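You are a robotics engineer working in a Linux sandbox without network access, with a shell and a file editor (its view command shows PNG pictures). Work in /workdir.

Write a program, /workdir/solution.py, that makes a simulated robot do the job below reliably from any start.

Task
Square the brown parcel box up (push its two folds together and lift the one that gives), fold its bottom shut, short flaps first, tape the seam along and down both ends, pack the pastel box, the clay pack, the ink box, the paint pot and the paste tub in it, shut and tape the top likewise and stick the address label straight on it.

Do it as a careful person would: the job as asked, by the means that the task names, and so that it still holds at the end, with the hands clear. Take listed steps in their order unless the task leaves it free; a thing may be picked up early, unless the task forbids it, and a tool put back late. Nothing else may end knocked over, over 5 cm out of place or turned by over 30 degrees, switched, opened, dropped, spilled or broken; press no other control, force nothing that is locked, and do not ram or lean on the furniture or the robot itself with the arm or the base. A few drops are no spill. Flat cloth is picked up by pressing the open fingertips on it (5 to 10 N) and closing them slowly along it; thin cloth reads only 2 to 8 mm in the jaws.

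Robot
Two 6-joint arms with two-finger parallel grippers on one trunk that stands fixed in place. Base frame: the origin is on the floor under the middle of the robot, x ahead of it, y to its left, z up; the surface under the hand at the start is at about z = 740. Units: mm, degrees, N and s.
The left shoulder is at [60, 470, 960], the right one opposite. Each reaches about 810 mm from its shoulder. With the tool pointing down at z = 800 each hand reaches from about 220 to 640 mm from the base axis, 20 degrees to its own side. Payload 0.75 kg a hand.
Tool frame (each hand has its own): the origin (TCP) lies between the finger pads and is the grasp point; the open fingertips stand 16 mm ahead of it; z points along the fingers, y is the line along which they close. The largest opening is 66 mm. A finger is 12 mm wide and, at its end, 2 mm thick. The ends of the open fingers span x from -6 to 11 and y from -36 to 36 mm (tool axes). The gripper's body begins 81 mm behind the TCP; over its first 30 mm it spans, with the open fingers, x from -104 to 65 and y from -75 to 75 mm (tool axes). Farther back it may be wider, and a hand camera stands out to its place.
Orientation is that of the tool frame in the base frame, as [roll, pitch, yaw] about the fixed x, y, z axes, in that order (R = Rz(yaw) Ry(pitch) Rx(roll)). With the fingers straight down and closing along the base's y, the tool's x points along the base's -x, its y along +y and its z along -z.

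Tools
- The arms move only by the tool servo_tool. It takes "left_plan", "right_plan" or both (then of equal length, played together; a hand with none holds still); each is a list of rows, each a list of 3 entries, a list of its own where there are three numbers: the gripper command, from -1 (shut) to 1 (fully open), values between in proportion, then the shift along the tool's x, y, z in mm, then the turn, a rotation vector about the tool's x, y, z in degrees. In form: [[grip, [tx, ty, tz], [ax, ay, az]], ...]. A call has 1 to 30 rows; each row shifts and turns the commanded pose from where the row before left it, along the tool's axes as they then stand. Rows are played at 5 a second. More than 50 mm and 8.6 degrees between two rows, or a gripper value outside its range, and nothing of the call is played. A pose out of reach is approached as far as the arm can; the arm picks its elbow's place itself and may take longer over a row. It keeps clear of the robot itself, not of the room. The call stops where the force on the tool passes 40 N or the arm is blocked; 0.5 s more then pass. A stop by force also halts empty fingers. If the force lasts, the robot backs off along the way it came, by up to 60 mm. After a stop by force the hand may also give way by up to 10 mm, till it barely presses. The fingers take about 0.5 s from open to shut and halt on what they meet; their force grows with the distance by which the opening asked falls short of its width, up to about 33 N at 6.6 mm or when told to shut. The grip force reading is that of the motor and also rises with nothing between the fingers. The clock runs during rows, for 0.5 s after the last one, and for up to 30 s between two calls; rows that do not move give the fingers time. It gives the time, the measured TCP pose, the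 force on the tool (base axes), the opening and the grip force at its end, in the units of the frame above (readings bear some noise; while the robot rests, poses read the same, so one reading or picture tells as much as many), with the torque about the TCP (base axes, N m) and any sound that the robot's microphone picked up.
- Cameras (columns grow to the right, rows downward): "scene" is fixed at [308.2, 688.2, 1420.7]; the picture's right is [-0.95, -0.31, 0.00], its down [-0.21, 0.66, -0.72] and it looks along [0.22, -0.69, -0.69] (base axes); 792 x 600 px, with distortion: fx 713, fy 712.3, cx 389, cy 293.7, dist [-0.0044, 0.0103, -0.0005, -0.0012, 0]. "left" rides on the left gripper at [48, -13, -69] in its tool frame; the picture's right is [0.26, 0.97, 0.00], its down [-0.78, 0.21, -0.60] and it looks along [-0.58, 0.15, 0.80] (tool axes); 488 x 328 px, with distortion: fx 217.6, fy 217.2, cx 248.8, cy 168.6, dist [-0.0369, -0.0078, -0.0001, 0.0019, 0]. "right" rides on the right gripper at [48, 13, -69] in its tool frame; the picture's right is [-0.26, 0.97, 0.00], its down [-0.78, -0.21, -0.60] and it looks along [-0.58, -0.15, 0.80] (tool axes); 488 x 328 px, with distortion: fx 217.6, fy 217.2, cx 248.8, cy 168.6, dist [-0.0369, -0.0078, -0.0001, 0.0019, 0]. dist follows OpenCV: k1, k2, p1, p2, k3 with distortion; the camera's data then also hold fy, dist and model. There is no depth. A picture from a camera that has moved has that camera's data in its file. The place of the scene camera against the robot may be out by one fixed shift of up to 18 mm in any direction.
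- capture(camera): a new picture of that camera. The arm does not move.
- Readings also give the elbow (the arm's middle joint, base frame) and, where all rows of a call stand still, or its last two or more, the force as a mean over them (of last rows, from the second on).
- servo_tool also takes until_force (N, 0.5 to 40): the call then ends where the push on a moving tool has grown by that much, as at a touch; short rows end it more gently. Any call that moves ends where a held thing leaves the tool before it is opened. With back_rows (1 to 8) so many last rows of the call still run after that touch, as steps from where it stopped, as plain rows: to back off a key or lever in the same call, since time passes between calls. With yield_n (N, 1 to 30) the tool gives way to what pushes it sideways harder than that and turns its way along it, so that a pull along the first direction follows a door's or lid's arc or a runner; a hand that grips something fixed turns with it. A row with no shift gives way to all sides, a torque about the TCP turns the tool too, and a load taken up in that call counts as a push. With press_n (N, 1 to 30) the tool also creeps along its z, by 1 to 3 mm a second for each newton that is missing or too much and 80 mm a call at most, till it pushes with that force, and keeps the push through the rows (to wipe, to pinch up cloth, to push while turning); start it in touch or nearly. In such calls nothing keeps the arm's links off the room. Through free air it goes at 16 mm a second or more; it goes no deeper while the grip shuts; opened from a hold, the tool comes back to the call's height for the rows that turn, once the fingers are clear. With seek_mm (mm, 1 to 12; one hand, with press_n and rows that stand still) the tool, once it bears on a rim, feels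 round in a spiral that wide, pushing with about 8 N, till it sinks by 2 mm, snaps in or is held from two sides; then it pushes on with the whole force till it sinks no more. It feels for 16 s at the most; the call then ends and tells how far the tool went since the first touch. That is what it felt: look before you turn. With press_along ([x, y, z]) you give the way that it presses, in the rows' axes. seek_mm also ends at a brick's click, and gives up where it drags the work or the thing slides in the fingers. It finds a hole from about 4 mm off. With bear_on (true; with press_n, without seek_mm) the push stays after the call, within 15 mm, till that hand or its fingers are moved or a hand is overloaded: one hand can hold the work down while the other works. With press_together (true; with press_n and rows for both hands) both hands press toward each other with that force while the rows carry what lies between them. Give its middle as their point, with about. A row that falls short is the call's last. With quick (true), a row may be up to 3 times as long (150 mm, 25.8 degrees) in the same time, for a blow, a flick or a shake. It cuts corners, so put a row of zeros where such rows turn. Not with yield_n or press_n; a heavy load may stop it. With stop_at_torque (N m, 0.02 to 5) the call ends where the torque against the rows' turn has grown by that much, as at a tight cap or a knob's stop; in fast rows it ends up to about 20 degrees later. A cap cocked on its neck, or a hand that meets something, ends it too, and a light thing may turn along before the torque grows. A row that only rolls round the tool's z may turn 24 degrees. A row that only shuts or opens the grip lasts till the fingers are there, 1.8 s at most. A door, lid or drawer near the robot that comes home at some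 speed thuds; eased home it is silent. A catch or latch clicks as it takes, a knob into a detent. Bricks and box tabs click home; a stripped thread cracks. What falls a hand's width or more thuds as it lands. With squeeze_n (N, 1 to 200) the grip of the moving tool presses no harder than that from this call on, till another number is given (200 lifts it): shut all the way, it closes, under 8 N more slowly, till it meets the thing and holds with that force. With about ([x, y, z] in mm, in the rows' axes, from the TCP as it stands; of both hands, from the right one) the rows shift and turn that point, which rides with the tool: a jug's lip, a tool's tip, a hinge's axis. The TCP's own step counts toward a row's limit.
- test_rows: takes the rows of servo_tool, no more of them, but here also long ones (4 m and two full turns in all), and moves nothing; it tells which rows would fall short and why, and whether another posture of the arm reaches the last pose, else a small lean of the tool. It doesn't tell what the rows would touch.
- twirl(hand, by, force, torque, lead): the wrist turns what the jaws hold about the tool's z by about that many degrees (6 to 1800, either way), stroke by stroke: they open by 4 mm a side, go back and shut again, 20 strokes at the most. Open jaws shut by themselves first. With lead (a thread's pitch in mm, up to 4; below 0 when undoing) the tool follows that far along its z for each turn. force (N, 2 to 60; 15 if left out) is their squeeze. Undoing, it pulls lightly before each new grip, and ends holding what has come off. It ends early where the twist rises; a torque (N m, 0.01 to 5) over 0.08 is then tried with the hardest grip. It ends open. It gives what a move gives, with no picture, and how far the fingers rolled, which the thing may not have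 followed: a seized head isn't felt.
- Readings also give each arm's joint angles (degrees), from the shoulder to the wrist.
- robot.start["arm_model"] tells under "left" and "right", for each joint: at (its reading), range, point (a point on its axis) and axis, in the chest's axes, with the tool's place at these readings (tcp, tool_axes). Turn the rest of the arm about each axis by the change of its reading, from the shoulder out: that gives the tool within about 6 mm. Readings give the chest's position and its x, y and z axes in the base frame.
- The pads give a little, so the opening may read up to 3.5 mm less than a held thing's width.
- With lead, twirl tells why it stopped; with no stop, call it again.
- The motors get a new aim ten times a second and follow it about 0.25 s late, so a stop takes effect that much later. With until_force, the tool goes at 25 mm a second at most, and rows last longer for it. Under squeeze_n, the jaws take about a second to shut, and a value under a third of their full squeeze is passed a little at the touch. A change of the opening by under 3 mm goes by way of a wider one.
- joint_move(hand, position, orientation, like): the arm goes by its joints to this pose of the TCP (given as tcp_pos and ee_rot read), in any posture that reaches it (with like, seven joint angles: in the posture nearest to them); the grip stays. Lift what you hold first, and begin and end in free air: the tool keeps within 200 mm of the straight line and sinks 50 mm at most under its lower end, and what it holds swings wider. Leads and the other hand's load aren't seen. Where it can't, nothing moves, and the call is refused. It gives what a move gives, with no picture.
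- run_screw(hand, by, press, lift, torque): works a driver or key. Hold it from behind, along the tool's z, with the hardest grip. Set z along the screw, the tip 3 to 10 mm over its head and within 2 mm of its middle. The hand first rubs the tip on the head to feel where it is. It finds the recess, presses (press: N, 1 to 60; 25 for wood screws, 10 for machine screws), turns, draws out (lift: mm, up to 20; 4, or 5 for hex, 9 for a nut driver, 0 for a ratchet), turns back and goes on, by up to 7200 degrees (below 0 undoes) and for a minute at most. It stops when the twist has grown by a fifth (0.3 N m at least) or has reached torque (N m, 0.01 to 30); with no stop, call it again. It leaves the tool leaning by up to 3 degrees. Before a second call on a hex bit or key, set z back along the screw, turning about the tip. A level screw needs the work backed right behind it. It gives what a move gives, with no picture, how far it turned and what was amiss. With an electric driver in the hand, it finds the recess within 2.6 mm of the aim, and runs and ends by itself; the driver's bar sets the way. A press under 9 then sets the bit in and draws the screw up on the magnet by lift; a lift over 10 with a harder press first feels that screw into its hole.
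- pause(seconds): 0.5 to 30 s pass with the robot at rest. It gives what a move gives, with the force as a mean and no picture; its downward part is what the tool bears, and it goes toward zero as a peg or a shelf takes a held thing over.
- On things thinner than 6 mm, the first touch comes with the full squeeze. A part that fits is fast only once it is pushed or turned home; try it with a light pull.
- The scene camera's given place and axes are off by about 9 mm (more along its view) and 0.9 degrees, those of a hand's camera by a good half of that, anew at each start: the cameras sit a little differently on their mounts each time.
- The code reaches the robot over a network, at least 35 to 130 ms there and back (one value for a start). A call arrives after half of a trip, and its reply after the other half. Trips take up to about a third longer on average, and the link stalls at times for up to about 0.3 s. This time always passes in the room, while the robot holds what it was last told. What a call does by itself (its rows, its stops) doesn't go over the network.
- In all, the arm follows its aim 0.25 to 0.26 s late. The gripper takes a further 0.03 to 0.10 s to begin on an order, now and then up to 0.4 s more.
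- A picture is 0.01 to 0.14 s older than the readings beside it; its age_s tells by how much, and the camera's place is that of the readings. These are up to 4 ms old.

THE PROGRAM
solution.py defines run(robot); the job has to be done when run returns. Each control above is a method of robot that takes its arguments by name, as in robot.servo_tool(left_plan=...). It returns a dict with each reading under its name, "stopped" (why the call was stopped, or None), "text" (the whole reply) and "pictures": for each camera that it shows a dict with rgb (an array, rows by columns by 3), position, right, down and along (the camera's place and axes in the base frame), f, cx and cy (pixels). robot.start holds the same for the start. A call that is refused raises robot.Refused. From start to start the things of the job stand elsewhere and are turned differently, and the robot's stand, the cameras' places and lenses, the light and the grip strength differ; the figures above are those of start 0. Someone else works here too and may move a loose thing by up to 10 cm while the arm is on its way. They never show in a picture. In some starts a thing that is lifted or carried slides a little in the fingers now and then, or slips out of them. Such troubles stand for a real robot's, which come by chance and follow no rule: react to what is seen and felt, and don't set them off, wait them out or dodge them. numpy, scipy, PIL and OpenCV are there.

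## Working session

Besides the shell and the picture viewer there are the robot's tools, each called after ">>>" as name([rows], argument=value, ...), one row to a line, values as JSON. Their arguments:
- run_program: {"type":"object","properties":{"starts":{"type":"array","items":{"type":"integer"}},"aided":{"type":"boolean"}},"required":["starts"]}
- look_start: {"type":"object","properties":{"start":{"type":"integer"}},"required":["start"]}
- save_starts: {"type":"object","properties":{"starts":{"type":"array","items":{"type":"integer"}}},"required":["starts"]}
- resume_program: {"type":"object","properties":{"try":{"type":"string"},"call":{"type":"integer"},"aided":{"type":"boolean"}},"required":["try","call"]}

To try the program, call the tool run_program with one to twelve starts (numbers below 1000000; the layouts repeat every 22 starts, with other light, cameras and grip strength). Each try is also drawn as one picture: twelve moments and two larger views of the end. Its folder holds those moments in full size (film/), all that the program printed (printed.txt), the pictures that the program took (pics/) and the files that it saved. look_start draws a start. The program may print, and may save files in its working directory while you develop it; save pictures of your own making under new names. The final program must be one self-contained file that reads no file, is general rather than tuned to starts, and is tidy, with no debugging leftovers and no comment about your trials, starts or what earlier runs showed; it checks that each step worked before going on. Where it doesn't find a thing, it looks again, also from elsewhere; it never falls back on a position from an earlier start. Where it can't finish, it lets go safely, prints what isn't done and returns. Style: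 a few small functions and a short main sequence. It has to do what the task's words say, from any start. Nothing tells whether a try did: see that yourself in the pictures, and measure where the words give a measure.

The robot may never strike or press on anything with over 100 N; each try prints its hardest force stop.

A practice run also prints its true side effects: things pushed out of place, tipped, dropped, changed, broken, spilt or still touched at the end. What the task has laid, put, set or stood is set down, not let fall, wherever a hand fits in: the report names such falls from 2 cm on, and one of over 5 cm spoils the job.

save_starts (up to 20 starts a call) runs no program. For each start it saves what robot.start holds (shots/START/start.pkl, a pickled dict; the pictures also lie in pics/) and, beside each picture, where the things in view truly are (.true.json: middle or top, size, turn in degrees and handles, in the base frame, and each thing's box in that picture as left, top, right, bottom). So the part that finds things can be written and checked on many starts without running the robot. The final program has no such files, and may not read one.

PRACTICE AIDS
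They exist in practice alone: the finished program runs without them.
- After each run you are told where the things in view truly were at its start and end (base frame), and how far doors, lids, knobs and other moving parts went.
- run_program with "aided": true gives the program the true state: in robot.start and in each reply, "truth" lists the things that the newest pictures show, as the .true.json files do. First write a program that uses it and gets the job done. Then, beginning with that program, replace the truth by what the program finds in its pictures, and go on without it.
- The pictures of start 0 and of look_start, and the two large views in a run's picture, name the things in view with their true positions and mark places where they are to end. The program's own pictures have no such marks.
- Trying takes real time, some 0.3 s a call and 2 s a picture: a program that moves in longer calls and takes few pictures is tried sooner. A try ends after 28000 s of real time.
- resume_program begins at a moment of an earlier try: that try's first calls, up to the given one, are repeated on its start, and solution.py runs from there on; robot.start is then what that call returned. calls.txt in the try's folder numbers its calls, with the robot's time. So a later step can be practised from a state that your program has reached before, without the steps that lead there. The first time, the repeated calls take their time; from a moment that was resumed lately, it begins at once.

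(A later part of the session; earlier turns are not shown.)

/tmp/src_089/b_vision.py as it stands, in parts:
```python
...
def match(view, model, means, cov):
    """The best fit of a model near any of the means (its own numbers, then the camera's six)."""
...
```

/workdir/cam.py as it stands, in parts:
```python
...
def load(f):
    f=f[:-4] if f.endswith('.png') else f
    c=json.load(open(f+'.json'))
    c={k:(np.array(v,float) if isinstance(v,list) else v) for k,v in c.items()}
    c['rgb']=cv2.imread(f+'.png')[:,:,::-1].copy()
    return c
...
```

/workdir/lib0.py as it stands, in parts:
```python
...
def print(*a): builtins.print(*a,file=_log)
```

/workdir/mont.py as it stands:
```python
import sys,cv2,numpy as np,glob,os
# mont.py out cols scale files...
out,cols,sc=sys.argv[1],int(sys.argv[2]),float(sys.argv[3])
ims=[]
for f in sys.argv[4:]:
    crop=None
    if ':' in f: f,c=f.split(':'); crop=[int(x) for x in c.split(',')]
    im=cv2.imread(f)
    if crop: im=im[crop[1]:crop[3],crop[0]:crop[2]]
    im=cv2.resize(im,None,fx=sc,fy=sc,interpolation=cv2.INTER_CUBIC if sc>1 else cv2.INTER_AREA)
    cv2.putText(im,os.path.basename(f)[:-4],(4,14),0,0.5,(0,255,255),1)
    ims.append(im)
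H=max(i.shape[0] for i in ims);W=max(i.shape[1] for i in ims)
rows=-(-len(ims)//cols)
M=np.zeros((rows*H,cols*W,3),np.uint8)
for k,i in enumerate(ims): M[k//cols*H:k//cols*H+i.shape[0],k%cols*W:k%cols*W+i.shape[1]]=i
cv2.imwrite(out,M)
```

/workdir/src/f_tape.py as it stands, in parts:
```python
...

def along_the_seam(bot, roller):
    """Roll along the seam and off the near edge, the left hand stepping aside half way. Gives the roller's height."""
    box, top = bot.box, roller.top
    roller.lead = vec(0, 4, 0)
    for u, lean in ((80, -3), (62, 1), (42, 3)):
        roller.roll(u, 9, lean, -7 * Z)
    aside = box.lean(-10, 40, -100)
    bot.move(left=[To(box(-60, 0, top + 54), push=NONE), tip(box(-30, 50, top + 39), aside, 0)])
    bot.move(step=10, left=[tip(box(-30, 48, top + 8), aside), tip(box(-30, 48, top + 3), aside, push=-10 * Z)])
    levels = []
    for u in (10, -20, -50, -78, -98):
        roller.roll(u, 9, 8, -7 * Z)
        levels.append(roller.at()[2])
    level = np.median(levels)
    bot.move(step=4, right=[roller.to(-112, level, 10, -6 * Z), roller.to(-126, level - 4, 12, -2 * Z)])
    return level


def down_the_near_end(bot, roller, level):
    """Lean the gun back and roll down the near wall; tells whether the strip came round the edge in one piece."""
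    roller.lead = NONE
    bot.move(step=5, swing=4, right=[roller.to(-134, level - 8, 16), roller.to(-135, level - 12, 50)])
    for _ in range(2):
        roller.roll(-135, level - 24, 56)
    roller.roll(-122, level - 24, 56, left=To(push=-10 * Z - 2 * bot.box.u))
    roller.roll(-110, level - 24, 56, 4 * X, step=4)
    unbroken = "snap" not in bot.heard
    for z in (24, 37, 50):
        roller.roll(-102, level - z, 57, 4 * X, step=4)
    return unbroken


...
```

View /workdir/v/a.png

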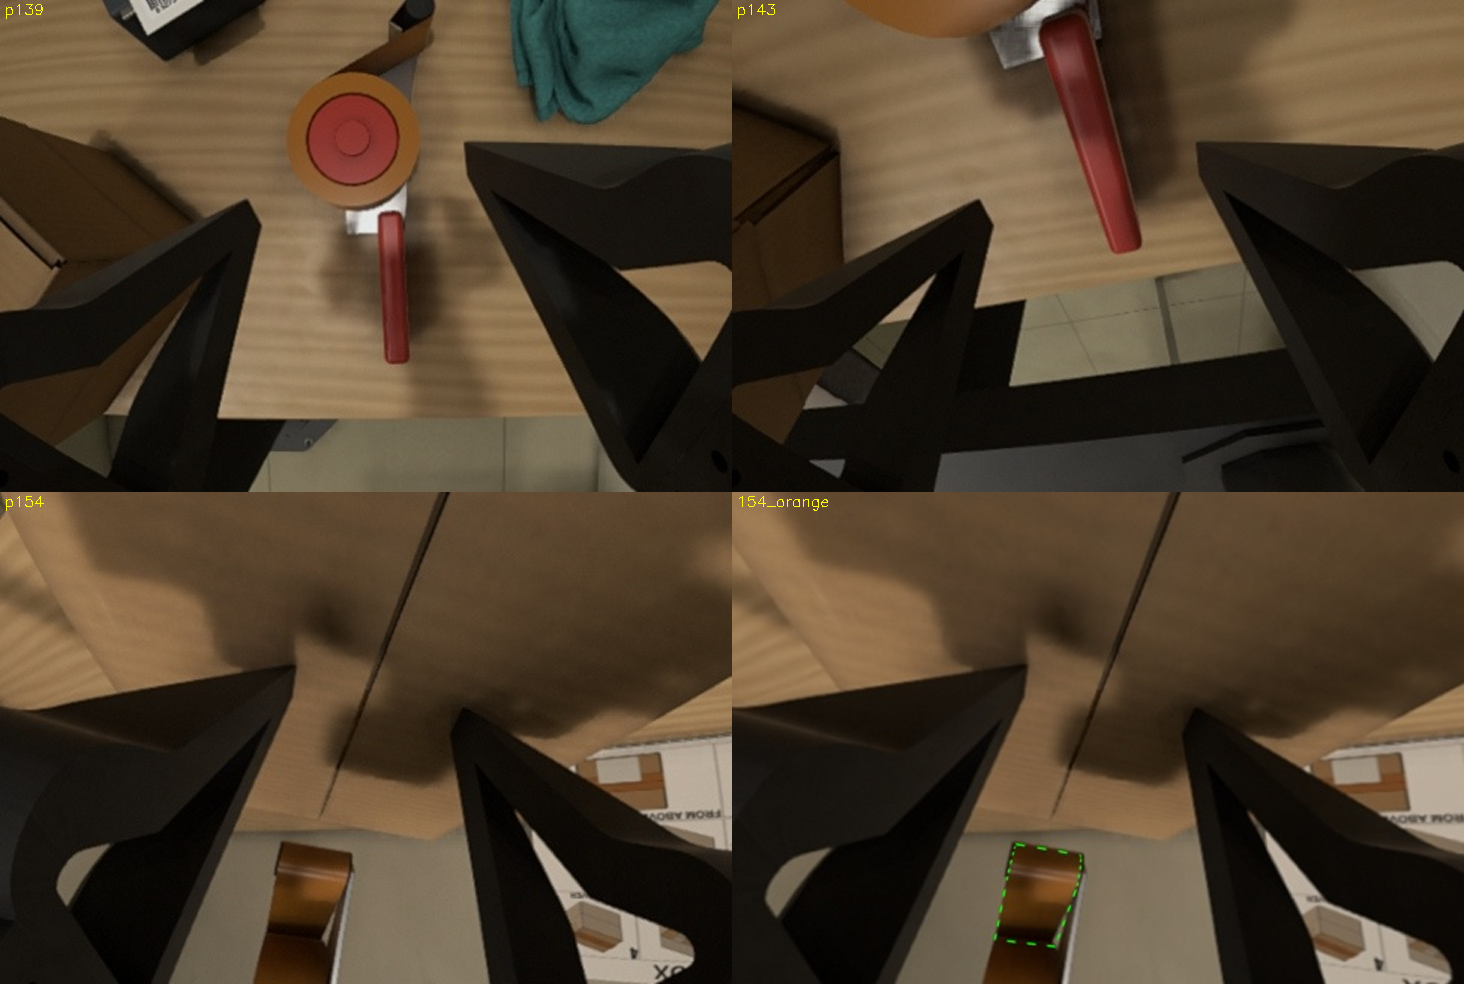

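View /workdir/runs/091_start64/film/08_343s.png

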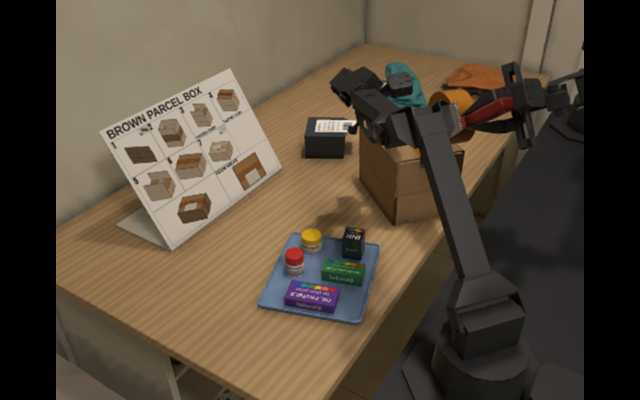

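```bash
cd /workdir; cat > ne.py <<'E'
import sys,re
# ne.py pattern runs... : compact roller log
pat=sys.argv[1]
for run in sys.argv[2:]:
    o='';print('--',run);h=''
    for l in open(f'runs/{run}/log.txt'):
        if 'heard' in l: h=''.join(w[0].upper() for w in l.split('heard:')[1].split());continue
        m=re.match(r'#(\d+) (\w+):(\d+) .*?w(\d+) .*RO\[(.*?)\] ld\[(.*?)\] gun\[(.*?)\] foot(\S+) t(\d+)',l)
        if 'fit orange' in l: seat=re.search(r'x\[(.*?)\]',l)[1]
        if m and re.search(pat,m[2]+':'+m[3]):
            u,v,z=m[5].split();o+=f' {u}/{z}{"" if m[4]=="22" else "w"+m[4][1]}{h}'
        if l.startswith('#'): h=''
        if m and m[2]=='run_tape' and o: print(o);o=''
        if o and('NOTE tape' in l or 'PRINT' in l): print(f'[{seat}]',o,'=>',l.strip()[-32:] if 'NOTE' in l else l[33:90].strip());o=''
E
python3 ne.py 'seam:14|near|cut_off:4' $(for s in 44 46 48 49 51 53 54 56 58 59 61 64; do echo 091_start$s; done)
```

```text
-- 091_start44
[49.7 -14.4 -2.3]  -131/8 -131/14 -131/3 -130/-8 -128/-12 -118/5w3R -114/-6w4 -112/-23w4R -110/-36w4 -107/-38w4S -107/-39w4 => 59. 60. 63. 56. 27.] [[60] [64]]
[48. -10.1 -1.5]  -134/4 -127/9 -128/-3 -128/-9 -123/-9 -109/3w3R -104/-5w4 -97/-19w5 -94/-32w5 -92/-36w5S -93/-32w5 => 56. 58. 59. 52. 27.] [[88] [88]]
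-- 091_start46
[47.3 -10.6 -1.9]  -132/8 -132/16 -132/4 -134/-7 -132/-12 -122/1w3 -116/-6w4R -115/-20w4 -114/-30w4 -111/-37w4S -111/-38w4 => 58. 59. 63. 63. 18.] [[40] [60]]
[46.7 -9.6 -0.9]  -131/10 -129/16 -129/6 -130/-7 -123/-8 -110/2w3R -105/-6w3 -104/-18w3 -104/-33w3 -101/-39w4S -100/-40w4 => 56. 58. 58. 51. 22.] [[88] [88]]
-- 091_start48
[47.8 -8.5 -0.8]  -71/-5w6 -107/11w3S -106/8w3 -106/2w3 -107/1w3 -70/-8w3 -67/-7w3 -62/-7w3 -62/-15w3 -61/-16w4 -60/-14w4 -54/-12w4 -54/-11w4 -54/-9w5 => the tape did not sound like one piece.
[46.7 -11.1 -0.1]  -102/-11w8 => the right hand cannot reach [234. 258. 1066.].
-- 091_start49
[50.7 -13.1 -1.4]  -132/13R -131/18 -136/11 -142/-6 -139/-9R -133/4R -130/-4w3R -128/-20w3R -128/-30w3 -126/-34w3 -124/-36w3S => 59. 59. 61. 63. 33.] [[64] [56]]
[48.9 -16.1 -1.5]  -131/14 -132/20 -131/10 -132/-4 -130/-6 -125/3R -121/4w3 -119/-15w3R -119/-27w3RSR -116/-34w3R -114/-35w3S => 57. 55. 56. 57. 27.] [[88] [88]]
-- 091_start51
[52.1 -10.2 -0.5]  -38/-3w4 => stopped in row 13 (right hand): the arm was blocked; the
-- 091_start53
[49.9 -12.8 -2.1]  -134/-5 -123/4 -128/2 -129/-16 -124/-29 -90/-22 -69/-21 -66/-27 -64/-30 -69/-45 -70/-52 -65/-55 -62/-55 -57/-55 => the tape did not sound like one piece.
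[50.5 -13.8 -1.7]  -124/10w4R -126/6w3 -126/4w3R -125/3w3 -118/0w3R -79/0w3R -67/-1w3 -63/-3w3R -61/-5w4 -61/-5w4 -56/-3w4 -49/-3w4R -48/-1w4 -46/-1w4 => the tape did not sound like one piece.
[53. -11. -2.]  -118/8w5 -125/0w4S -123/-1w4R -121/-7w4 -118/-8w4 -78/-8w4 -66/-8w4 -61/-9w4 -59/-12w5 -59/-11w4 -54/-10w5 -47/-8w5 -44/-9w5 -38/-10w6S => the tape did not sound like one piece.
-- 091_start54
[49. -13.9 0.5]  -131/9w1R -133/13w1 -135/5w1 -139/-6w1 -136/-15w1 -131/-2R -127/-2 -126/-23w3R -125/-34w3R -122/-37w3 -121/-39w3S => 58. 58. 63. 58. 26.] [[60] [64]]
[48.5 -14.9 0.5]  -130/11 -131/16 -132/5 -131/-11 -128/-51 => stopped in row 3 (right hand): the force on the tool pass
-- 091_start56
[50. -11.1 -3.2]  -132/12R -132/16 -135/8 -142/-6 -139/-13 -132/2w3R -128/-7w3R -128/-23w3R -128/-33w3 -125/-37w3 -124/-37w3S => 56. 57. 58. 59. 20.] [[60] [64]]
[53.1 -12.7 -4.3]  -132/14 -130/21 -133/10 -132/-9 -129/-5 -116/16R -116/17 -118/13 -123/7 -124/5 -124/6 -124/7 -122/9 -112/-16RSRS => stopped in row 4 (right hand): the force on the tool pass
[47.9 -14.7 -1.7]  -126/21 -129/30 -130/18 -131/0 -130/-4 -123/5 -116/5w3SR -115/-4w3R -114/-18w3R -110/-24w4SRSR -109/-26w4SRS => 55. 56. 55. 54. 27.] [[88] [88]]
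-- 091_start58
[49.2 -15.7 -2.5]  -131/12 -133/17 -137/6 -137/-6 -134/-9 -123/7w3 -119/-4w4R -117/-18w4R -117/-30w4 -114/-37w4S -114/-38w4 => 58. 61. 61. 59. 15.] [[60] [64]]
[47.6 -15.5 -1.4]  -132/12 -130/18 -132/7 -133/-1 -130/-7 -115/6w4R -109/-4w5 -103/-15w5 -102/-28w5S -101/-35w5 -100/-30w5 -102/-30w5 -104/-30w5 -106/-32w5 => the tape did not sound like one piece.
[47.4 -15.2 -1.6]  -132/13 -132/20 -132/8 -132/-3 -126/-5 -109/8w3 -101/-2w4 -97/-14w4S -97/-27w5 -96/-34w5 -96/-32w5 -97/-30w5 -99/-32w5 -101/-32w5 => the tape did not sound like one piece.
[49.2 -15.6 -1.8]  -131/14 -132/18 -132/9 -132/-3 -124/-3R -110/6w3 -103/-1w4 -99/-15w5 -98/-29w5 -96/-36w5S -95/-30w5 => 60. 59. 58. -0. 23.] [[88] [88]]
-- 091_start59
[49.1 -12.8 -1.6]  -132/9 -130/15 -133/4 -134/-6 -132/-10 -122/4w3R -116/-5w4 -115/-22w4R -114/-33w4 -112/-38w4S -112/-39w4 => 56. 56. 59. 54. 26.] [[60] [68]]
[48.2 -13.2 -1.2]  -132/9w1 -129/16 -131/6 -132/-7 -130/-8 -116/6w3R -112/-4w4 -111/-17w4RSR -110/-32w4 -107/-39w5S -106/-36w5 => 56. 54. 56. 49. 29.] [[88] [88]]
-- 091_start61
[48.6 -7.9 -1.8]  -132/9 -132/13 -132/1 -132/-7 -126/-9 -110/3w3 -105/-4w4 -102/-22w5 -99/-34w5 -98/-38w5S -97/-34w5 => 7. 57. 58. 61. 0. 23.] [[] [60]]
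[46.3 -9.7 -0.8]  -131/10 -132/17 -133/7 -131/-22 -124/-48 => stopped in row 3 (right hand): the force on the tool pass
-- 091_start64
[46.7 -15.4 -1.6]  -132/10 -133/17 -138/7 -138/-4 -135/-8 -128/6 -123/0w3R -121/-17w3 -121/-31w3 -118/-35w3S -118/-36w3 => 56. 57. 60. -0. 19.] [[20] [60]]
[45.6 -14.8 -1. ]  -132/12 -133/20 -135/9 -133/-4 -129/-7 -120/5 -115/-2 -113/-17 -112/-30w3 -109/-34w3S -110/-34w3 =>  57. 57. 59. 1. 23.] [[20] [64]]
[45.6 -12.1 0.9]  -133/11 -134/21 -135/6 -133/-3 -126/-8 -115/5 -110/-3 -110/-19 -110/-30 -107/-35 -107/-36S =>  56. 57. 58. 1. 21.] [[20] [60]]
```

```bash
cd /workdir; ls runs/091_start4*/ov/*GUN* | head; python3 - <<'E'
import glob,pickle,cv2,dev
k=0
for f in sorted(glob.glob('runs/091_start*/ov/00*_GUN.jpg'))[:4]:
    d=pickle.load(open(f.replace('_GUN.jpg','.pkl'),'rb'));cv2.imwrite(f'v/g{k}.png',cv2.imdecode(d['pic']['rgb'],1));k+=1
E
python3 mont.py v/a.png 4 2.4 v/g0.png:180,0,340,260 v/g1.png:180,0,340,260 v/g2.png:180,0,340,260 v/g3.png:180,0,340,260
```

```text
runs/091_start44/ov/006_GUN.jpg
runs/091_start44/ov/122_GUN.jpg
runs/091_start44/ov/127_GUN.jpg
runs/091_start44/ov/507_GUN.jpg
runs/091_start44/ov/512_GUN.jpg
runs/091_start46/ov/006_GUN.jpg
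runs/091_start46/ov/139_GUN.jpg
runs/091_start46/ov/144_GUN.jpg
runs/091_start46/ov/416_GUN.jpg
runs/091_start46/ov/421_GUN.jpg
```

View /workdir/v/a.png

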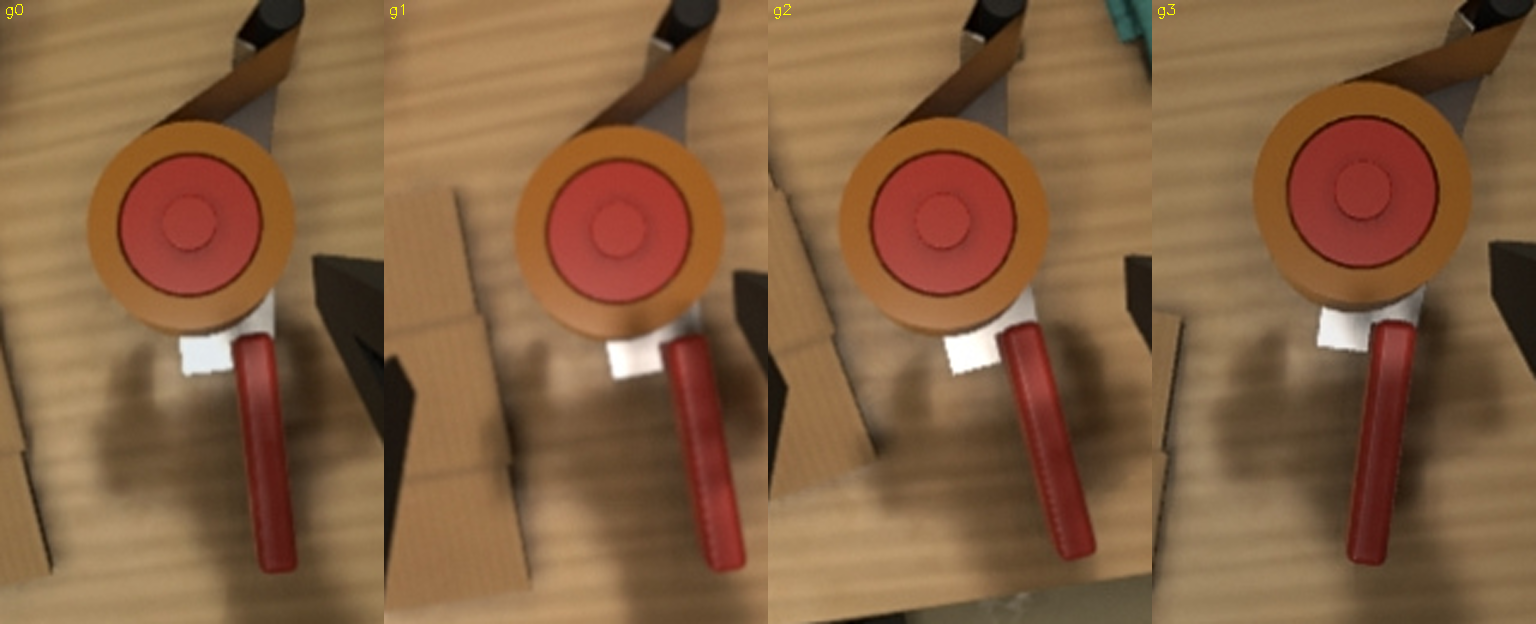

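```bash
cd /workdir; f(){ sed -n "/^== $2/,/PRINT/p" runs/091_start$1/log.txt | grep -vE "take_gun|return_gun|fit GUN|cut_off" | sed 's/ t[0-9]* w/ w/; s/; the commanded.*//; s/ t90//; s/up_the_//; s/along_the_//; s/down_the_//' | cut -c1-${3:-120}; }; for s in 48 51 53; do echo "--$s"; f $s tape_bottom | grep -v near_end; done
```

```text
--48
== tape_bottom #136 real 583
 fit model #137 left ok q0.66 n51 s21 x[418. -68.6 -36.4] err[13.6 -12.9 -0.4] 0.1s
#138 look:2 t273 r:[472 -415 960] e[-1 2 -1] F[0 1 2] w66 | box[453 9 866] y144 bb90 fb90 lb90 lw90 rb90
 WARN run_tape:3 {'right reach': (-3 20)}
#153 run_tape:3 w22 RO[168 -49 72] ld[0 0 0] gun[239 -46 211] foot49 t92
#154 run_tape:6 w22 RO[138 0 20] ld[0 0 0] gun[188 6 168] foot14 t91
 fit orange #155 left ok q0.53 n25 s8 x[47.9 -7.2 -0.6] err[4.5 49.5 35.4] 0.0s
#156 run_tape:6 w22 RO[139 1 26] ld[0 0 2] gun[188 4 167] foot13 t91
 fit orange #157 left ok q0.55 n25 s9 x[47.8 -8.5 -0.8] err[4.4 49.2 35.2] 0.0s
#158 far_end:2 w22 RO[140 1 -43] ld[1 -1 1] gun[205 3 90] foot-69 t91
#159 far_end:3 w22 RO[125 -1 -50] ld[1 -1 -1] gun[190 3 83] foot-76 t91
#160 far_end:4 w22 l:[383 -40 919] e[4 4 11] F[-5 6 23] w50 RO[115 -1 -47] ld[1 -1 2] gun[180 3 86] foot-73 t91
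 #161 heard: rip
#161 far_end:7 w22 RO[98 1 -42] ld[0 -4 3] gun[172 3 89] foot-70 t92
#162 far_end:7 w22 RO[97 -1 -42] ld[0 -5 0] gun[171 1 89] foot-71 t92
 #163 heard: rip
#163 far_end:7 w22 RO[95 -1 -33] ld[0 -4 -2] gun[169 1 98] foot-61 t92
#164 far_end:7 w22 RO[95 2 -21] ld[0 -3 -3] gun[168 3 110] foot-49 t92
 #165 heard: rip
#165 far_end:10 w22 RO[94 0 -11] ld[0 -4 -4] gun[168 1 120] foot-39 t92
#166 far_end:10 w22 RO[93 0 -2] ld[0 -4 -5] gun[167 2 129] foot-29 t92
#167 far_end:11 w22 RO[98 -5 19] ld[0 -4 -5] gun[164 -2 151] foot-7 t91
#168 far_end:13 w22 l:[383 -40 918] e[4 4 10] F[0 3 23] w50 RO[103 -7 0] ld[0 2 0] gun[163 0 135] foot-21 t89
#169 seam:5 w22 RO[103 -14 -11] ld[0 4 0] gun[154 -1 127] foot-29 t87
#170 seam:5 w22 RO[98 -10 -11] ld[-7 12 0] gun[136 4 132] foot-31 t87
#171 seam:5 w24 RO[83 -5 -11] ld[-18 18 0] gun[116 9 135] foot-31 t87
#172 seam:7 t332 l:[423 -11 958] e[0 0 3] F[-6 5 -1] w33 RO[38 3 -10] ld[-20 20 0] gun[76 15 130] foot-31 t88
#173 seam:8 t335 l:[422 -10 914] e[0 2 -5] F[0 -2 17] w33 RO[35 3 -10] ld[-20 20 0] gun[74 14 130] foot-30 t88
#174 seam:11 w22 RO[21 4 -8] ld[-20 20 0] gun[44 12 137] foot-29 t83
#175 seam:11 w22 RO[1 3 -7] ld[-20 17 0] gun[22 7 141] foot-26 t78
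#176 seam:11 w24 RO[-32 4 -4] ld[-20 16 0] gun[-7 4 147] foot-20 t74
#177 seam:11 w24 RO[-51 2 -1] ld[-20 13 0] gun[-29 3 152] foot-15 t73
#178 seam:11 w24 RO[-56 2 -2] ld[-20 12 0] gun[-38 4 152] foot-14 t73
#179 seam:14 w26 RO[-71 11 -5] ld[-20 11 0] gun[-62 8 152] foot-13 t72
 #180 heard: snap
 PRINT Letting go to look again: the tape did not sound like one piece.
--51
== tape_bottom #138 real 614
 fit model #139 left ok q0.67 n46 s18 x[415.1 -56.8 -32.4] err[13.4 -6.8 0.6] 0.1s
#140 look:2 t272 r:[527 -368 962] e[2 1 0] F[-4 -1 0] w66 | box[447 18 866] y147 bb90 fb90 lb90 lw89 rb90
 WARN run_tape:3 {'right reach': (-6 20)}
#153 run_tape:3 w22 RO[172 -38 68] ld[0 0 0] gun[239 -40 212] foot50 t97
#154 run_tape:6 w22 RO[133 2 18] ld[0 0 0] gun[182 11 170] foot15 t93
 fit orange #155 left ok q0.49 n28 s8 x[51.7 -9.4 -0.8] err[11. 41.6 32.2] 0.1s
 WARN run_tape:6 {'right reach': (-3 1)}
#156 run_tape:6 w22 RO[141 -2 25] ld[2 -1 3] gun[189 3 167] foot13 t88
 fit orange #157 left ok q0.48 n26 s7 x[52.1 -10.2 -0.5] err[11.4 40.7 32.5] 0.0s
#158 far_end:2 w22 RO[139 -2 -44] ld[2 0 3] gun[203 2 92] foot-68 t88
#159 far_end:3 w22 RO[125 0 -50] ld[2 1 2] gun[189 5 86] foot-75 t88
#160 far_end:4 w22 l:[389 -31 918] e[11 6 10] F[3 -3 17] w50 RO[114 0 -47] ld[2 1 4] gun[178 5 89] foot-72 t88
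 #161 heard: rip
#161 far_end:7 w23 RO[94 -1 -41] ld[0 -3 5] gun[169 2 92] foot-66 t89
#162 far_end:7 w23 RO[92 1 -43] ld[0 -2 2] gun[167 3 89] foot-67 t89
 #163 heard: rip
#163 far_end:7 w23 RO[92 2 -30] ld[0 -2 0] gun[167 4 103] foot-54 t89
#164 far_end:7 w23 RO[92 0 -24] ld[0 -3 -2] gun[166 3 110] foot-46 t89
 #165 heard: rip
#165 far_end:10 w23 RO[92 -1 -10] ld[0 -4 -1] gun[166 3 123] foot-32 t89
#166 far_end:10 w23 RO[92 0 -1] ld[0 -3 -2] gun[167 4 132] foot-24 t89
#167 far_end:11 w22 RO[97 -5 19] ld[0 -3 -3] gun[161 -1 153] foot-6 t88
#168 far_end:13 w22 l:[388 -31 918] e[10 7 10] F[2 -1 15] w50 RO[107 -7 -1] ld[0 2 0] gun[166 0 135] foot-22 t86
#169 seam:5 w22 RO[107 -17 -13] ld[0 4 0] gun[158 -3 127] foot-30 t84
#170 seam:5 w23 RO[94 -7 -13] ld[-8 14 0] gun[135 6 131] foot-33 t84
#171 seam:5 w24 RO[80 -5 -11] ld[-18 18 0] gun[115 10 137] foot-31 t81
 #172 heard: rip
#172 seam:7 t321 l:[419 1 959] e[2 0 3] F[-7 4 0] w33 RO[33 5 -11] ld[-20 20 0] gun[71 15 129] foot-31 t84
#173 seam:8 t323 l:[418 -1 935] e[2 -1 16] F[2 -1 30] w33 RO[33 5 -11] ld[-20 20 0] gun[70 15 130] foot-30 t84
#174 seam:11 w22 RO[19 4 -10] ld[-20 20 0] gun[41 13 135] foot-31 t81
#175 seam:11 w23 RO[-4 2 -9] ld[-20 18 0] gun[20 8 139] foot-28 t77
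#176 seam:11 w24 RO[-32 0 -9] ld[-20 16 0] gun[-8 5 142] foot-25 t73
#177 seam:11 w24 RO[-46 3 -3] ld[-20 17 0] gun[-22 5 148] foot-19 t72
#178 seam:11 w24 RO[-49 3 -2] ld[-20 15 0] gun[-26 3 149] foot-18 t72
 TEXT [('left_joint angles' [38.9 38.7 0.0 64.9 43.0 66.4 -117.5]) ('right_joint angles' [63.1 19.6 0.0 63.2 -22.5 63.5 
#179 seam:14 w24 RO[-38 11 -3] ld[-20 13 0] gun[-30 6 149] foot-18 t74
 PRINT Letting go to look again: stopped in row 13 (right hand): the arm was blocked
--53
== tape_bottom #134 real 585
 fit model #135 left ok q0.73 n56 s26 x[413.7 -72.8 -39.7] err[5.4 -9.4 -0.7] 0.1s
#136 look:2 t271 r:[434 -409 961] e[-3 1 -1] F[4 1 0] w66 | box[460 -2 866] y141 bb90 fb90 lb90 lw89 rb90
#149 run_tape:3 w22 RO[168 -49 70] ld[0 0 0] gun[238 -37 211] foot49 t93
#150 run_tape:6 w22 RO[136 1 22] ld[0 0 0] gun[184 14 172] foot16 t93
 fit orange #151 left ok q0.52 n23 s7 x[49.8 -10.2 -1.6] err[3.6 55.1 37.4] 0.1s
#152 run_tape:6 w22 RO[140 -1 25] ld[1 0 1] gun[188 8 165] foot12
 fit orange #153 left ok q0.53 n25 s8 x[49.9 -12.8 -2.1] err[3.7 52.5 36.9] 0.0s
#154 far_end:2 w22 RO[140 3 -44] ld[1 0 0] gun[202 10 87] foot-72
#155 far_end:3 w22 RO[124 0 -50] ld[1 -1 -1] gun[186 8 81] foot-79
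#156 far_end:4 w22 l:[384 -42 920] e[5 3 12] F[-3 6 21] w50 RO[119 -1 -48] ld[1 -1 2] gun[181 6 83] foot-76
#157 far_end:7 w22 RO[107 0 -42] ld[0 -4 3] gun[178 6 87] foot-72 t91
#158 far_end:7 w22 RO[105 -1 -42] ld[0 -4 1] gun[175 4 87] foot-71 t91
 #159 heard: rip
#159 far_end:7 w22 RO[103 -2 -35] ld[0 -4 -2] gun[174 4 95] foot-63 t91
 #160 heard: rip
#160 far_end:7 w22 RO[102 0 -18] ld[0 -3 -1] gun[173 6 111] foot-46 t91
 #161 heard: rip
#161 far_end:10 w22 RO[103 0 -13] ld[0 -2 -3] gun[173 6 117] foot-40 t91
#162 far_end:10 w22 RO[102 0 -1] ld[0 -3 -3] gun[172 6 129] foot-28 t91
#163 far_end:11 w22 RO[99 -3 17] ld[0 -2 -4] gun[163 5 147] foot-10
 #164 heard: rip
#164 far_end:13 w22 l:[383 -44 920] e[4 1 12] F[-2 6 22] w50 RO[113 -7 -1] ld[0 2 0] gun[168 4 132] foot-23 t89
#165 seam:5 w22 RO[112 -14 -13] ld[0 4 0] gun[159 3 124] foot-34 t86
 #166 heard: rip
#166 seam:5 w22 RO[106 -8 -12] ld[-10 12 0] gun[139 8 129] foot-35 t86
#167 seam:5 w23 RO[97 -6 -11] ld[-20 17 0] gun[123 12 132] foot-34 t86
#168 seam:7 t322 l:[424 -15 959] e[2 0 4] F[-6 5 -2] w34 RO[30 5 -10] ld[-20 20 0] gun[67 19 127] foot-33 t87
#169 seam:8 t324 l:[423 -15 925] e[2 1 7] F[2 -1 24] w33 RO[31 5 -9] ld[-20 20 0] gun[67 19 128] foot-32 t87
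#170 seam:11 w22 RO[24 5 -8] ld[-20 20 0] gun[42 20 132] foot-33 t87
#171 seam:11 w22 RO[12 4 -7] ld[-20 17 0] gun[28 19 135] foot-32 t87
#172 seam:11 w23 RO[4 2 -3] ld[-20 15 0] gun[18 17 140] foot-27 t86
 #173 heard: rip
#173 seam:11 w26 RO[-17 8 3] ld[-20 14 0] gun[-3 21 150] foot-18 t78
 #174 heard: snap
#174 seam:11 w22 RO[-119 4 1] ld[-20 9 0] gun[-96 -14 146] foot-9 t63
#175 seam:14 w22 RO[-134 7 -5] ld[-14 7 0] gun[-124 -19 144] foot-11 t59
 PRINT Letting go to look again: the tape did not sound like one piece.
```

```bash
cd /workdir; grep -B7 -A8 -m1 TEXT runs/091_start54/log.txt | cut -c1-220;  grep -B7 -A8 -m1 TEXT runs/091_start61/log.txt | cut -c1-220; grep -B16 -A4 -m1 TEXT runs/091_start56/log.txt | cut -c1-220
```

```text
#454 along_the_seam:11 t839 w22 RO[-79 1 13] ld[-7 3 0] gun[-53 4 158] foot-3 t89
 #455 heard: rip
#455 along_the_seam:11 t840 w22 RO[-98 -1 13] ld[-7 3 0] gun[-72 2 158] foot-3 t89
#456 along_the_seam:14 t843 w22 RO[-130 5 11] ld[-7 3 0] gun[-113 8 158] foot-5 t90
#457 down_the_near_end:3 t850 w22 RO[-131 9 16] ld[0 0 0] gun[-207 7 143] foot-4 t92
#458 down_the_near_end:5 t851 w22 RO[-132 8 5] ld[0 0 0] gun[-220 7 124] foot-14 t92
#459 down_the_near_end:5 t852 w22 RO[-131 4 -11] ld[-1 -5 -9] gun[-221 4 107] foot-30 t92
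 TEXT [('left_joint angles' [37.1 37.9 0.0 81.2 47.7 57.1 -128.9]) ('right_joint angles' [97.5 61.7 0.0 40.3 -73.0 81.3 28.7])]
#460 down_the_near_end:6 t854 w22 l:[402 40 847] e[0 0 0] F[-2 1 3] w34 RO[-128 -8 -51] ld[-2 -7 -9] gun[-219 -3 65] foot-72 t90
 PRINT Letting go to look again: stopped in row 3 (right hand): the force on the tool passed its limit at 40 N (the readings are from after the stop); the commanded pose is now the measured one.
 #461 heard: snap rip
 TEXT [('left_joint angles' [37.1 37.9 0.0 81.0 47.5 57.3 -128.7]) ('right_joint angles' [96.5 61.3 0.0 46.4 -71.9 76.4 29.6])]
#461 lay_gun_aside:4 t855 w22 RO[-119 -8 -85] ld[0 0 0] gun[-210 -1 32] foot-100 t87
 TEXT [('left_joint angles' [37.1 37.9 0.0 81.0 47.5 57.4 -128.7]) ('right_joint angles' [97.3 61.1 0.0 43.4 -73.0 79.8 25.2])]
#462 let_go:5 t857 w22 RO[-117 -11 -53] ld[0 0 0] gun[-214 -3 57] foot-75 t87
#463 release:1 t858 l:[405 39 851] e[2 -2 3] F[1 0 -3] w53 RO[-117 -11 -54] ld[0 0 0] gun[-214 -3 56] foot-75 t87
 WARN down_the_near_end:3 {'right reach': (-4 26)}
#246 down_the_near_end:3 t480 w22 RO[-132 7 17] ld[0 0 0] gun[-211 -2 139] foot-8 t91
 WARN down_the_near_end:5 {'right reach': (-8 5)}
#247 down_the_near_end:5 t482 w22 RO[-133 6 7] ld[0 0 0] gun[-225 -3 118] foot-19 t91
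 WARN down_the_near_end:5 {'right reach': (-6 0)}
#248 down_the_near_end:5 t483 w22 RO[-131 2 -22] ld[-1 -4 -11] gun[-227 -3 87] foot-48 t90
 WARN down_the_near_end:6 {'right reach': (-1 0)}
 TEXT [('left_joint angles' [38.8 41.9 0.0 57.4 40.4 74.3 -112.8]) ('right_joint angles' [93.2 55.6 0.0 38.1 -66.5 84.9 27.2])]
#249 down_the_near_end:6 t484 w22 l:[419 7 922] e[0 0 0] F[-3 3 1] w32 RO[-124 -1 -48] ld[-2 -5 -5] gun[-221 -2 59] foot-76 t88
 PRINT Letting go to look again: stopped in row 3 (right hand): the force on the tool passed its limit at 40 N (the readings are from after the stop); the commanded pose is now the measured one.
 #250 heard: snap
 TEXT [('left_joint angles' [38.8 41.9 0.0 57.4 40.4 74.4 -112.8]) ('right_joint angles' [92.0 55.5 0.0 43.0 -62.9 81.1 32.3])]
#250 lay_gun_aside:4 t485 w22 RO[-128 -2 -95] ld[0 0 0] gun[-218 0 18] foot-125 t86
 TEXT [('left_joint angles' [38.8 41.9 0.0 57.3 40.4 74.5 -112.7]) ('right_joint angles' [92.9 55.2 0.0 38.8 -67.0 81.6 33.5])]
#251 let_go:5 t487 w22 RO[-140 19 -59] ld[0 0 0] gun[-228 7 54] foot-89 t93
#252 release:1 t488 l:[420 6 929] e[1 -1 5] F[4 -2 -2] w52 RO[-140 19 -60] ld[0 0 0] gun[-228 7 54] foot-89 t92
#479 down_the_near_end:3 t866 w22 RO[-130 9 21] ld[0 0 0] gun[-207 4 143] foot-2 t93
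#480 down_the_near_end:5 t868 w22 RO[-133 10 10] ld[0 0 0] gun[-221 7 124] foot-12 t93
#481 down_the_near_end:5 t869 w22 RO[-132 2 -9] ld[-1 -6 -10] gun[-222 0 103] foot-32 t92
#482 down_the_near_end:6 t870 w22 l:[406 36 846] e[1 0 9] F[2 0 25] w31 RO[-129 3 -5] ld[-2 -7 -9] gun[-217 -1 108] foot-28 t93
 #483 heard: rip
#483 down_the_near_end:7 t871 w22 RO[-116 3 16] ld[0 -10 -10] gun[-211 -2 123] foot-12 t93
#484 down_the_near_end:10 t872 w22 RO[-116 4 17] ld[0 -11 -20] gun[-214 -5 121] foot-11 t94
#485 down_the_near_end:10 t874 w22 RO[-118 6 13] ld[0 -14 -20] gun[-218 -5 116] foot-11 t93
#486 down_the_near_end:10 t875 w22 RO[-123 6 7] ld[0 -17 -20] gun[-226 -7 109] foot-11 t92
#487 cut_off:4 t877 w22 RO[-124 3 5] ld[0 -20 -20] gun[-211 -8 122] foot-11 t93
#488 cut_off:4 t878 w22 RO[-124 5 6] ld[0 -20 -20] gun[-200 -8 131] foot-12 t92
#489 cut_off:4 t879 w22 RO[-124 9 7] ld[0 -20 -20] gun[-185 -5 139] foot-12 t92
#490 cut_off:4 t881 w22 RO[-122 12 9] ld[0 -20 -20] gun[-169 -5 147] foot-12 t92
 #491 heard: rip snap rip snap
#491 cut_off:4 t882 w22 RO[-112 2 -16] ld[0 -20 -20] gun[-144 -10 123] foot-42 t90
#492 cut_off:8 t884 w22 l:[406 36 846] e[2 0 9] F[0 2 30] w32 RO[-169 10 -14] ld[0 0 0] gun[-192 3 130] foot-37 t86
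 TEXT [('left_joint angles' [37.7 39.8 0.0 77.5 42.8 60.9 -124.2]) ('right_joint angles' [80.7 31.4 0.0 69.1 -30.4 58.5 26.7])]
#493 cut_off:9 t886 w22 l:[407 42 850] e[0 0 0] F[1 0 1] w33 RO[-162 -33 -60] ld[0 0 0] gun[-159 -18 85] foot-82 t77
 PRINT Letting go to look again: stopped in row 4 (right hand): the force on the tool passed its limit at 40 N (the readings are from after the stop); the commanded pose is now the measured one.
#494 lay_gun_aside:4 t889 w22 RO[-205 -20 52] ld[0 0 0] gun[-175 -26 195] foot35 t86
#495 lay_gun_aside:5 t892 w22 RO[8 -143 75] ld[0 0 0] gun[54 -147 214] foot58 t85
```

```bash
cd /workdir; ls runs/091_start54 runs/091_start54/film; ls runs/091_start54/pics | tail -3; python3 -c "
import cv2
im=cv2.imread('runs/091_start54/film.png');print(im.shape);cv2.imwrite('v/a.png',im[-520:])"; grep -hE "fit (model|STANDING_BOX|OPEN_BOX)|== fold" runs/091_start*/log.txt | grep -B1 -A1 "== fold" | grep -v "^--" | grep -v == | sed 's/.*fit //; s/ #.* x\[/ [/; s/ [0-9.]*s$//' | paste - - 
```

```text
runs/091_start54:
calls.txt
film
film.png
fold_bottom.pkl
fold_top.pkl
log.txt
make_room.pkl
open_up.pkl
ov
pack.pkl
pics
printed.txt
solution.py
square_up.pkl
stand_on_end.pkl
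survey.pkl
tape_bottom.pkl
tape_top.pkl
to_shutting.pkl
turn_over.pkl

runs/091_start54/film:
00_0s.png
01_47s.png
02_79s.png
03_125s.png
04_157s.png
05_228s.png
06_289s.png
07_401s.png
08_499s.png
09_688s.png
10_811s.png
11_863s.png
482_left.png
517_scene.json
517_scene.png
(1000, 1280, 3)
STANDING_BOX [411. -65.2 -38.8 82.4] err[-1.6 1.8 0.2 1.1]	model [410.8 -58.6 -37.9] err[1.1 2. 0.1]
OPEN_BOX [405.7 -22.7 -31.6] err[-2. -2. 0.4]	model [402.6 -19.2 -34.1] err[2.3 1.9 -0.1]
STANDING_BOX [412.7 -63.2 -38.2 82.5] err[-0. 5.1 -0.2 1. ]	model [414.4 -56. -37.3] err[2.5 0.7 0.7]
OPEN_BOX [409.9 -22.7 -32. ] err[0.2 0.9 0. ]	model [406.8 -20.9 -32.5] err[-0.8 2.1 0.5]
STANDING_BOX [410. -68.4 -38.7 81.7] err[-5.2 1.2 -0.7 0.8]	model [418. -68.6 -36.4] err[13.6 -12.9 -0.4]
STANDING_BOX [414.5 -70.2 -39.4 82.2] err[-2.7 5.4 -0.4 1.3]	model [415.4 -66.5 -39.4] err[2.5 1.6 -0.4]
OPEN_BOX [407.2 -22.2 -30.3] err[1.3 1. 1.7]	model [403.1 -20.1 -32.6] err[-0.8 4. -0.6]
STANDING_BOX [409.3 -61.8 -37.9 82.4] err[-3.5 4.5 0.1 1.8]	model [415.1 -56.8 -32.4] err[13.4 -6.8 0.6]
STANDING_BOX [410.7 -70.2 -38.4 82.1] err[-3.7 -0.2 -1.4 0.9]	model [413.7 -72.8 -39.7] err[5.4 -9.4 -0.7]
STANDING_BOX [416.2 -68. -39.6 82.1] err[-0.2 3.6 0.4 1.1]	model [418.1 -63. -39.9] err[3.5 -2.1 0.1]
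OPEN_BOX [404.7 -21.2 -31.6] err[-1.8 0.7 1.4]	model [397.8 -17.4 -34.5] err[-2.7 2.8 -0.5]
STANDING_BOX [414.4 -69.6 -38.8 81.6] err[-0.6 1.9 -0.8 0.8]	model [417.4 -62.3 -37. ] err[5.4 0.1 -1. ]
OPEN_BOX [407.3 -25.4 -30.9] err[-1.5 -1.1 0.1]	model [403.3 -20.5 -32.8] err[-1.5 4.2 -0.8]
STANDING_BOX [410.5 -68.8 -38.9 81.8] err[-2.5 7.6 -0.9 1.1]	model [412.3 -60.7 -37.7] err[3.4 4.1 0.3]
OPEN_BOX [408.5 -23.3 -31.2] err[-2.4 3.5 0.8]	model [408.3 -22.1 -33.4] err[3.5 2.9 -0.4]
STANDING_BOX [411.5 -67. -38.6 82.3] err[-2.8 5.7 -0.6 1.3]	model [416.1 -64.8 -37.5] err[3.4 2.6 -0.5]
OPEN_BOX [408.3 -26.1 -31.7] err[-4.2 2.4 0.3]	model [413.9 -31.4 -34.7] err[6.9 -0.3 0.3]
STANDING_BOX [414. -66.3 -38.3 81.8] err[-0.6 1.8 -0.3 0.4]	model [413.9 -57.4 -37.3] err[-2.5 0.9 0.7]
STANDING_BOX [414.2 -66.5 -39.4 82.4] err[-0.1 5.1 0.6 1.4]	model [417.6 -60.9 -38.7] err[3.9 -1.9 1.3]
```

View /workdir/v/a.png

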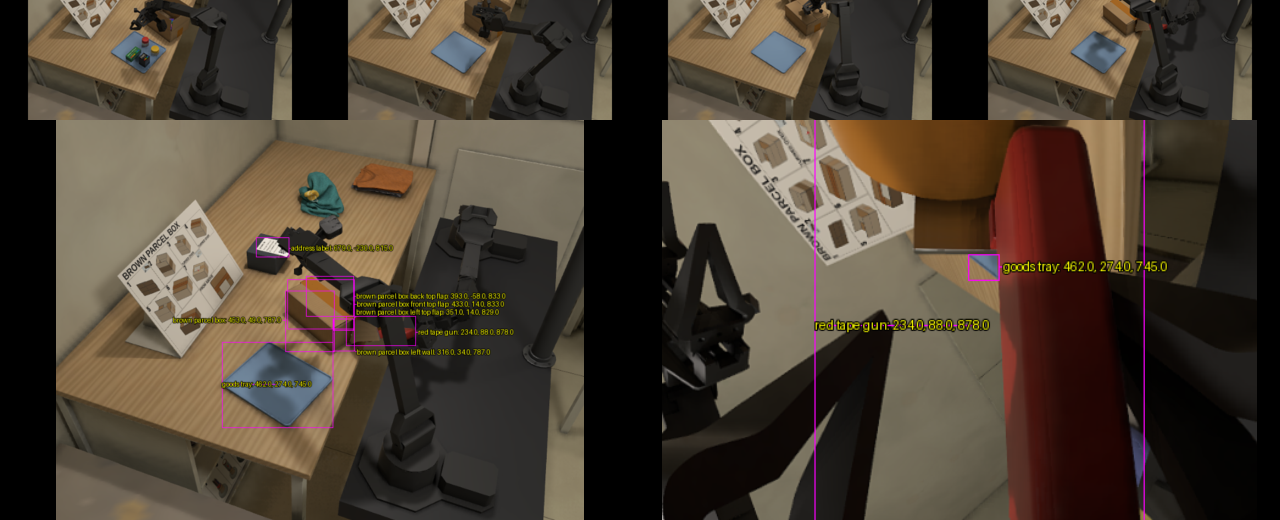

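```bash
cd /workdir; ls runs/091_start61/pics | grep scene; python3 mont.py v/a.png 2 1 runs/091_start54/pics/517_scene.png runs/091_start54/film/11_863s.png runs/091_start61/film/1[01]*
```

```text
000_scene.json
000_scene.png
362_scene.json
362_scene.png
```

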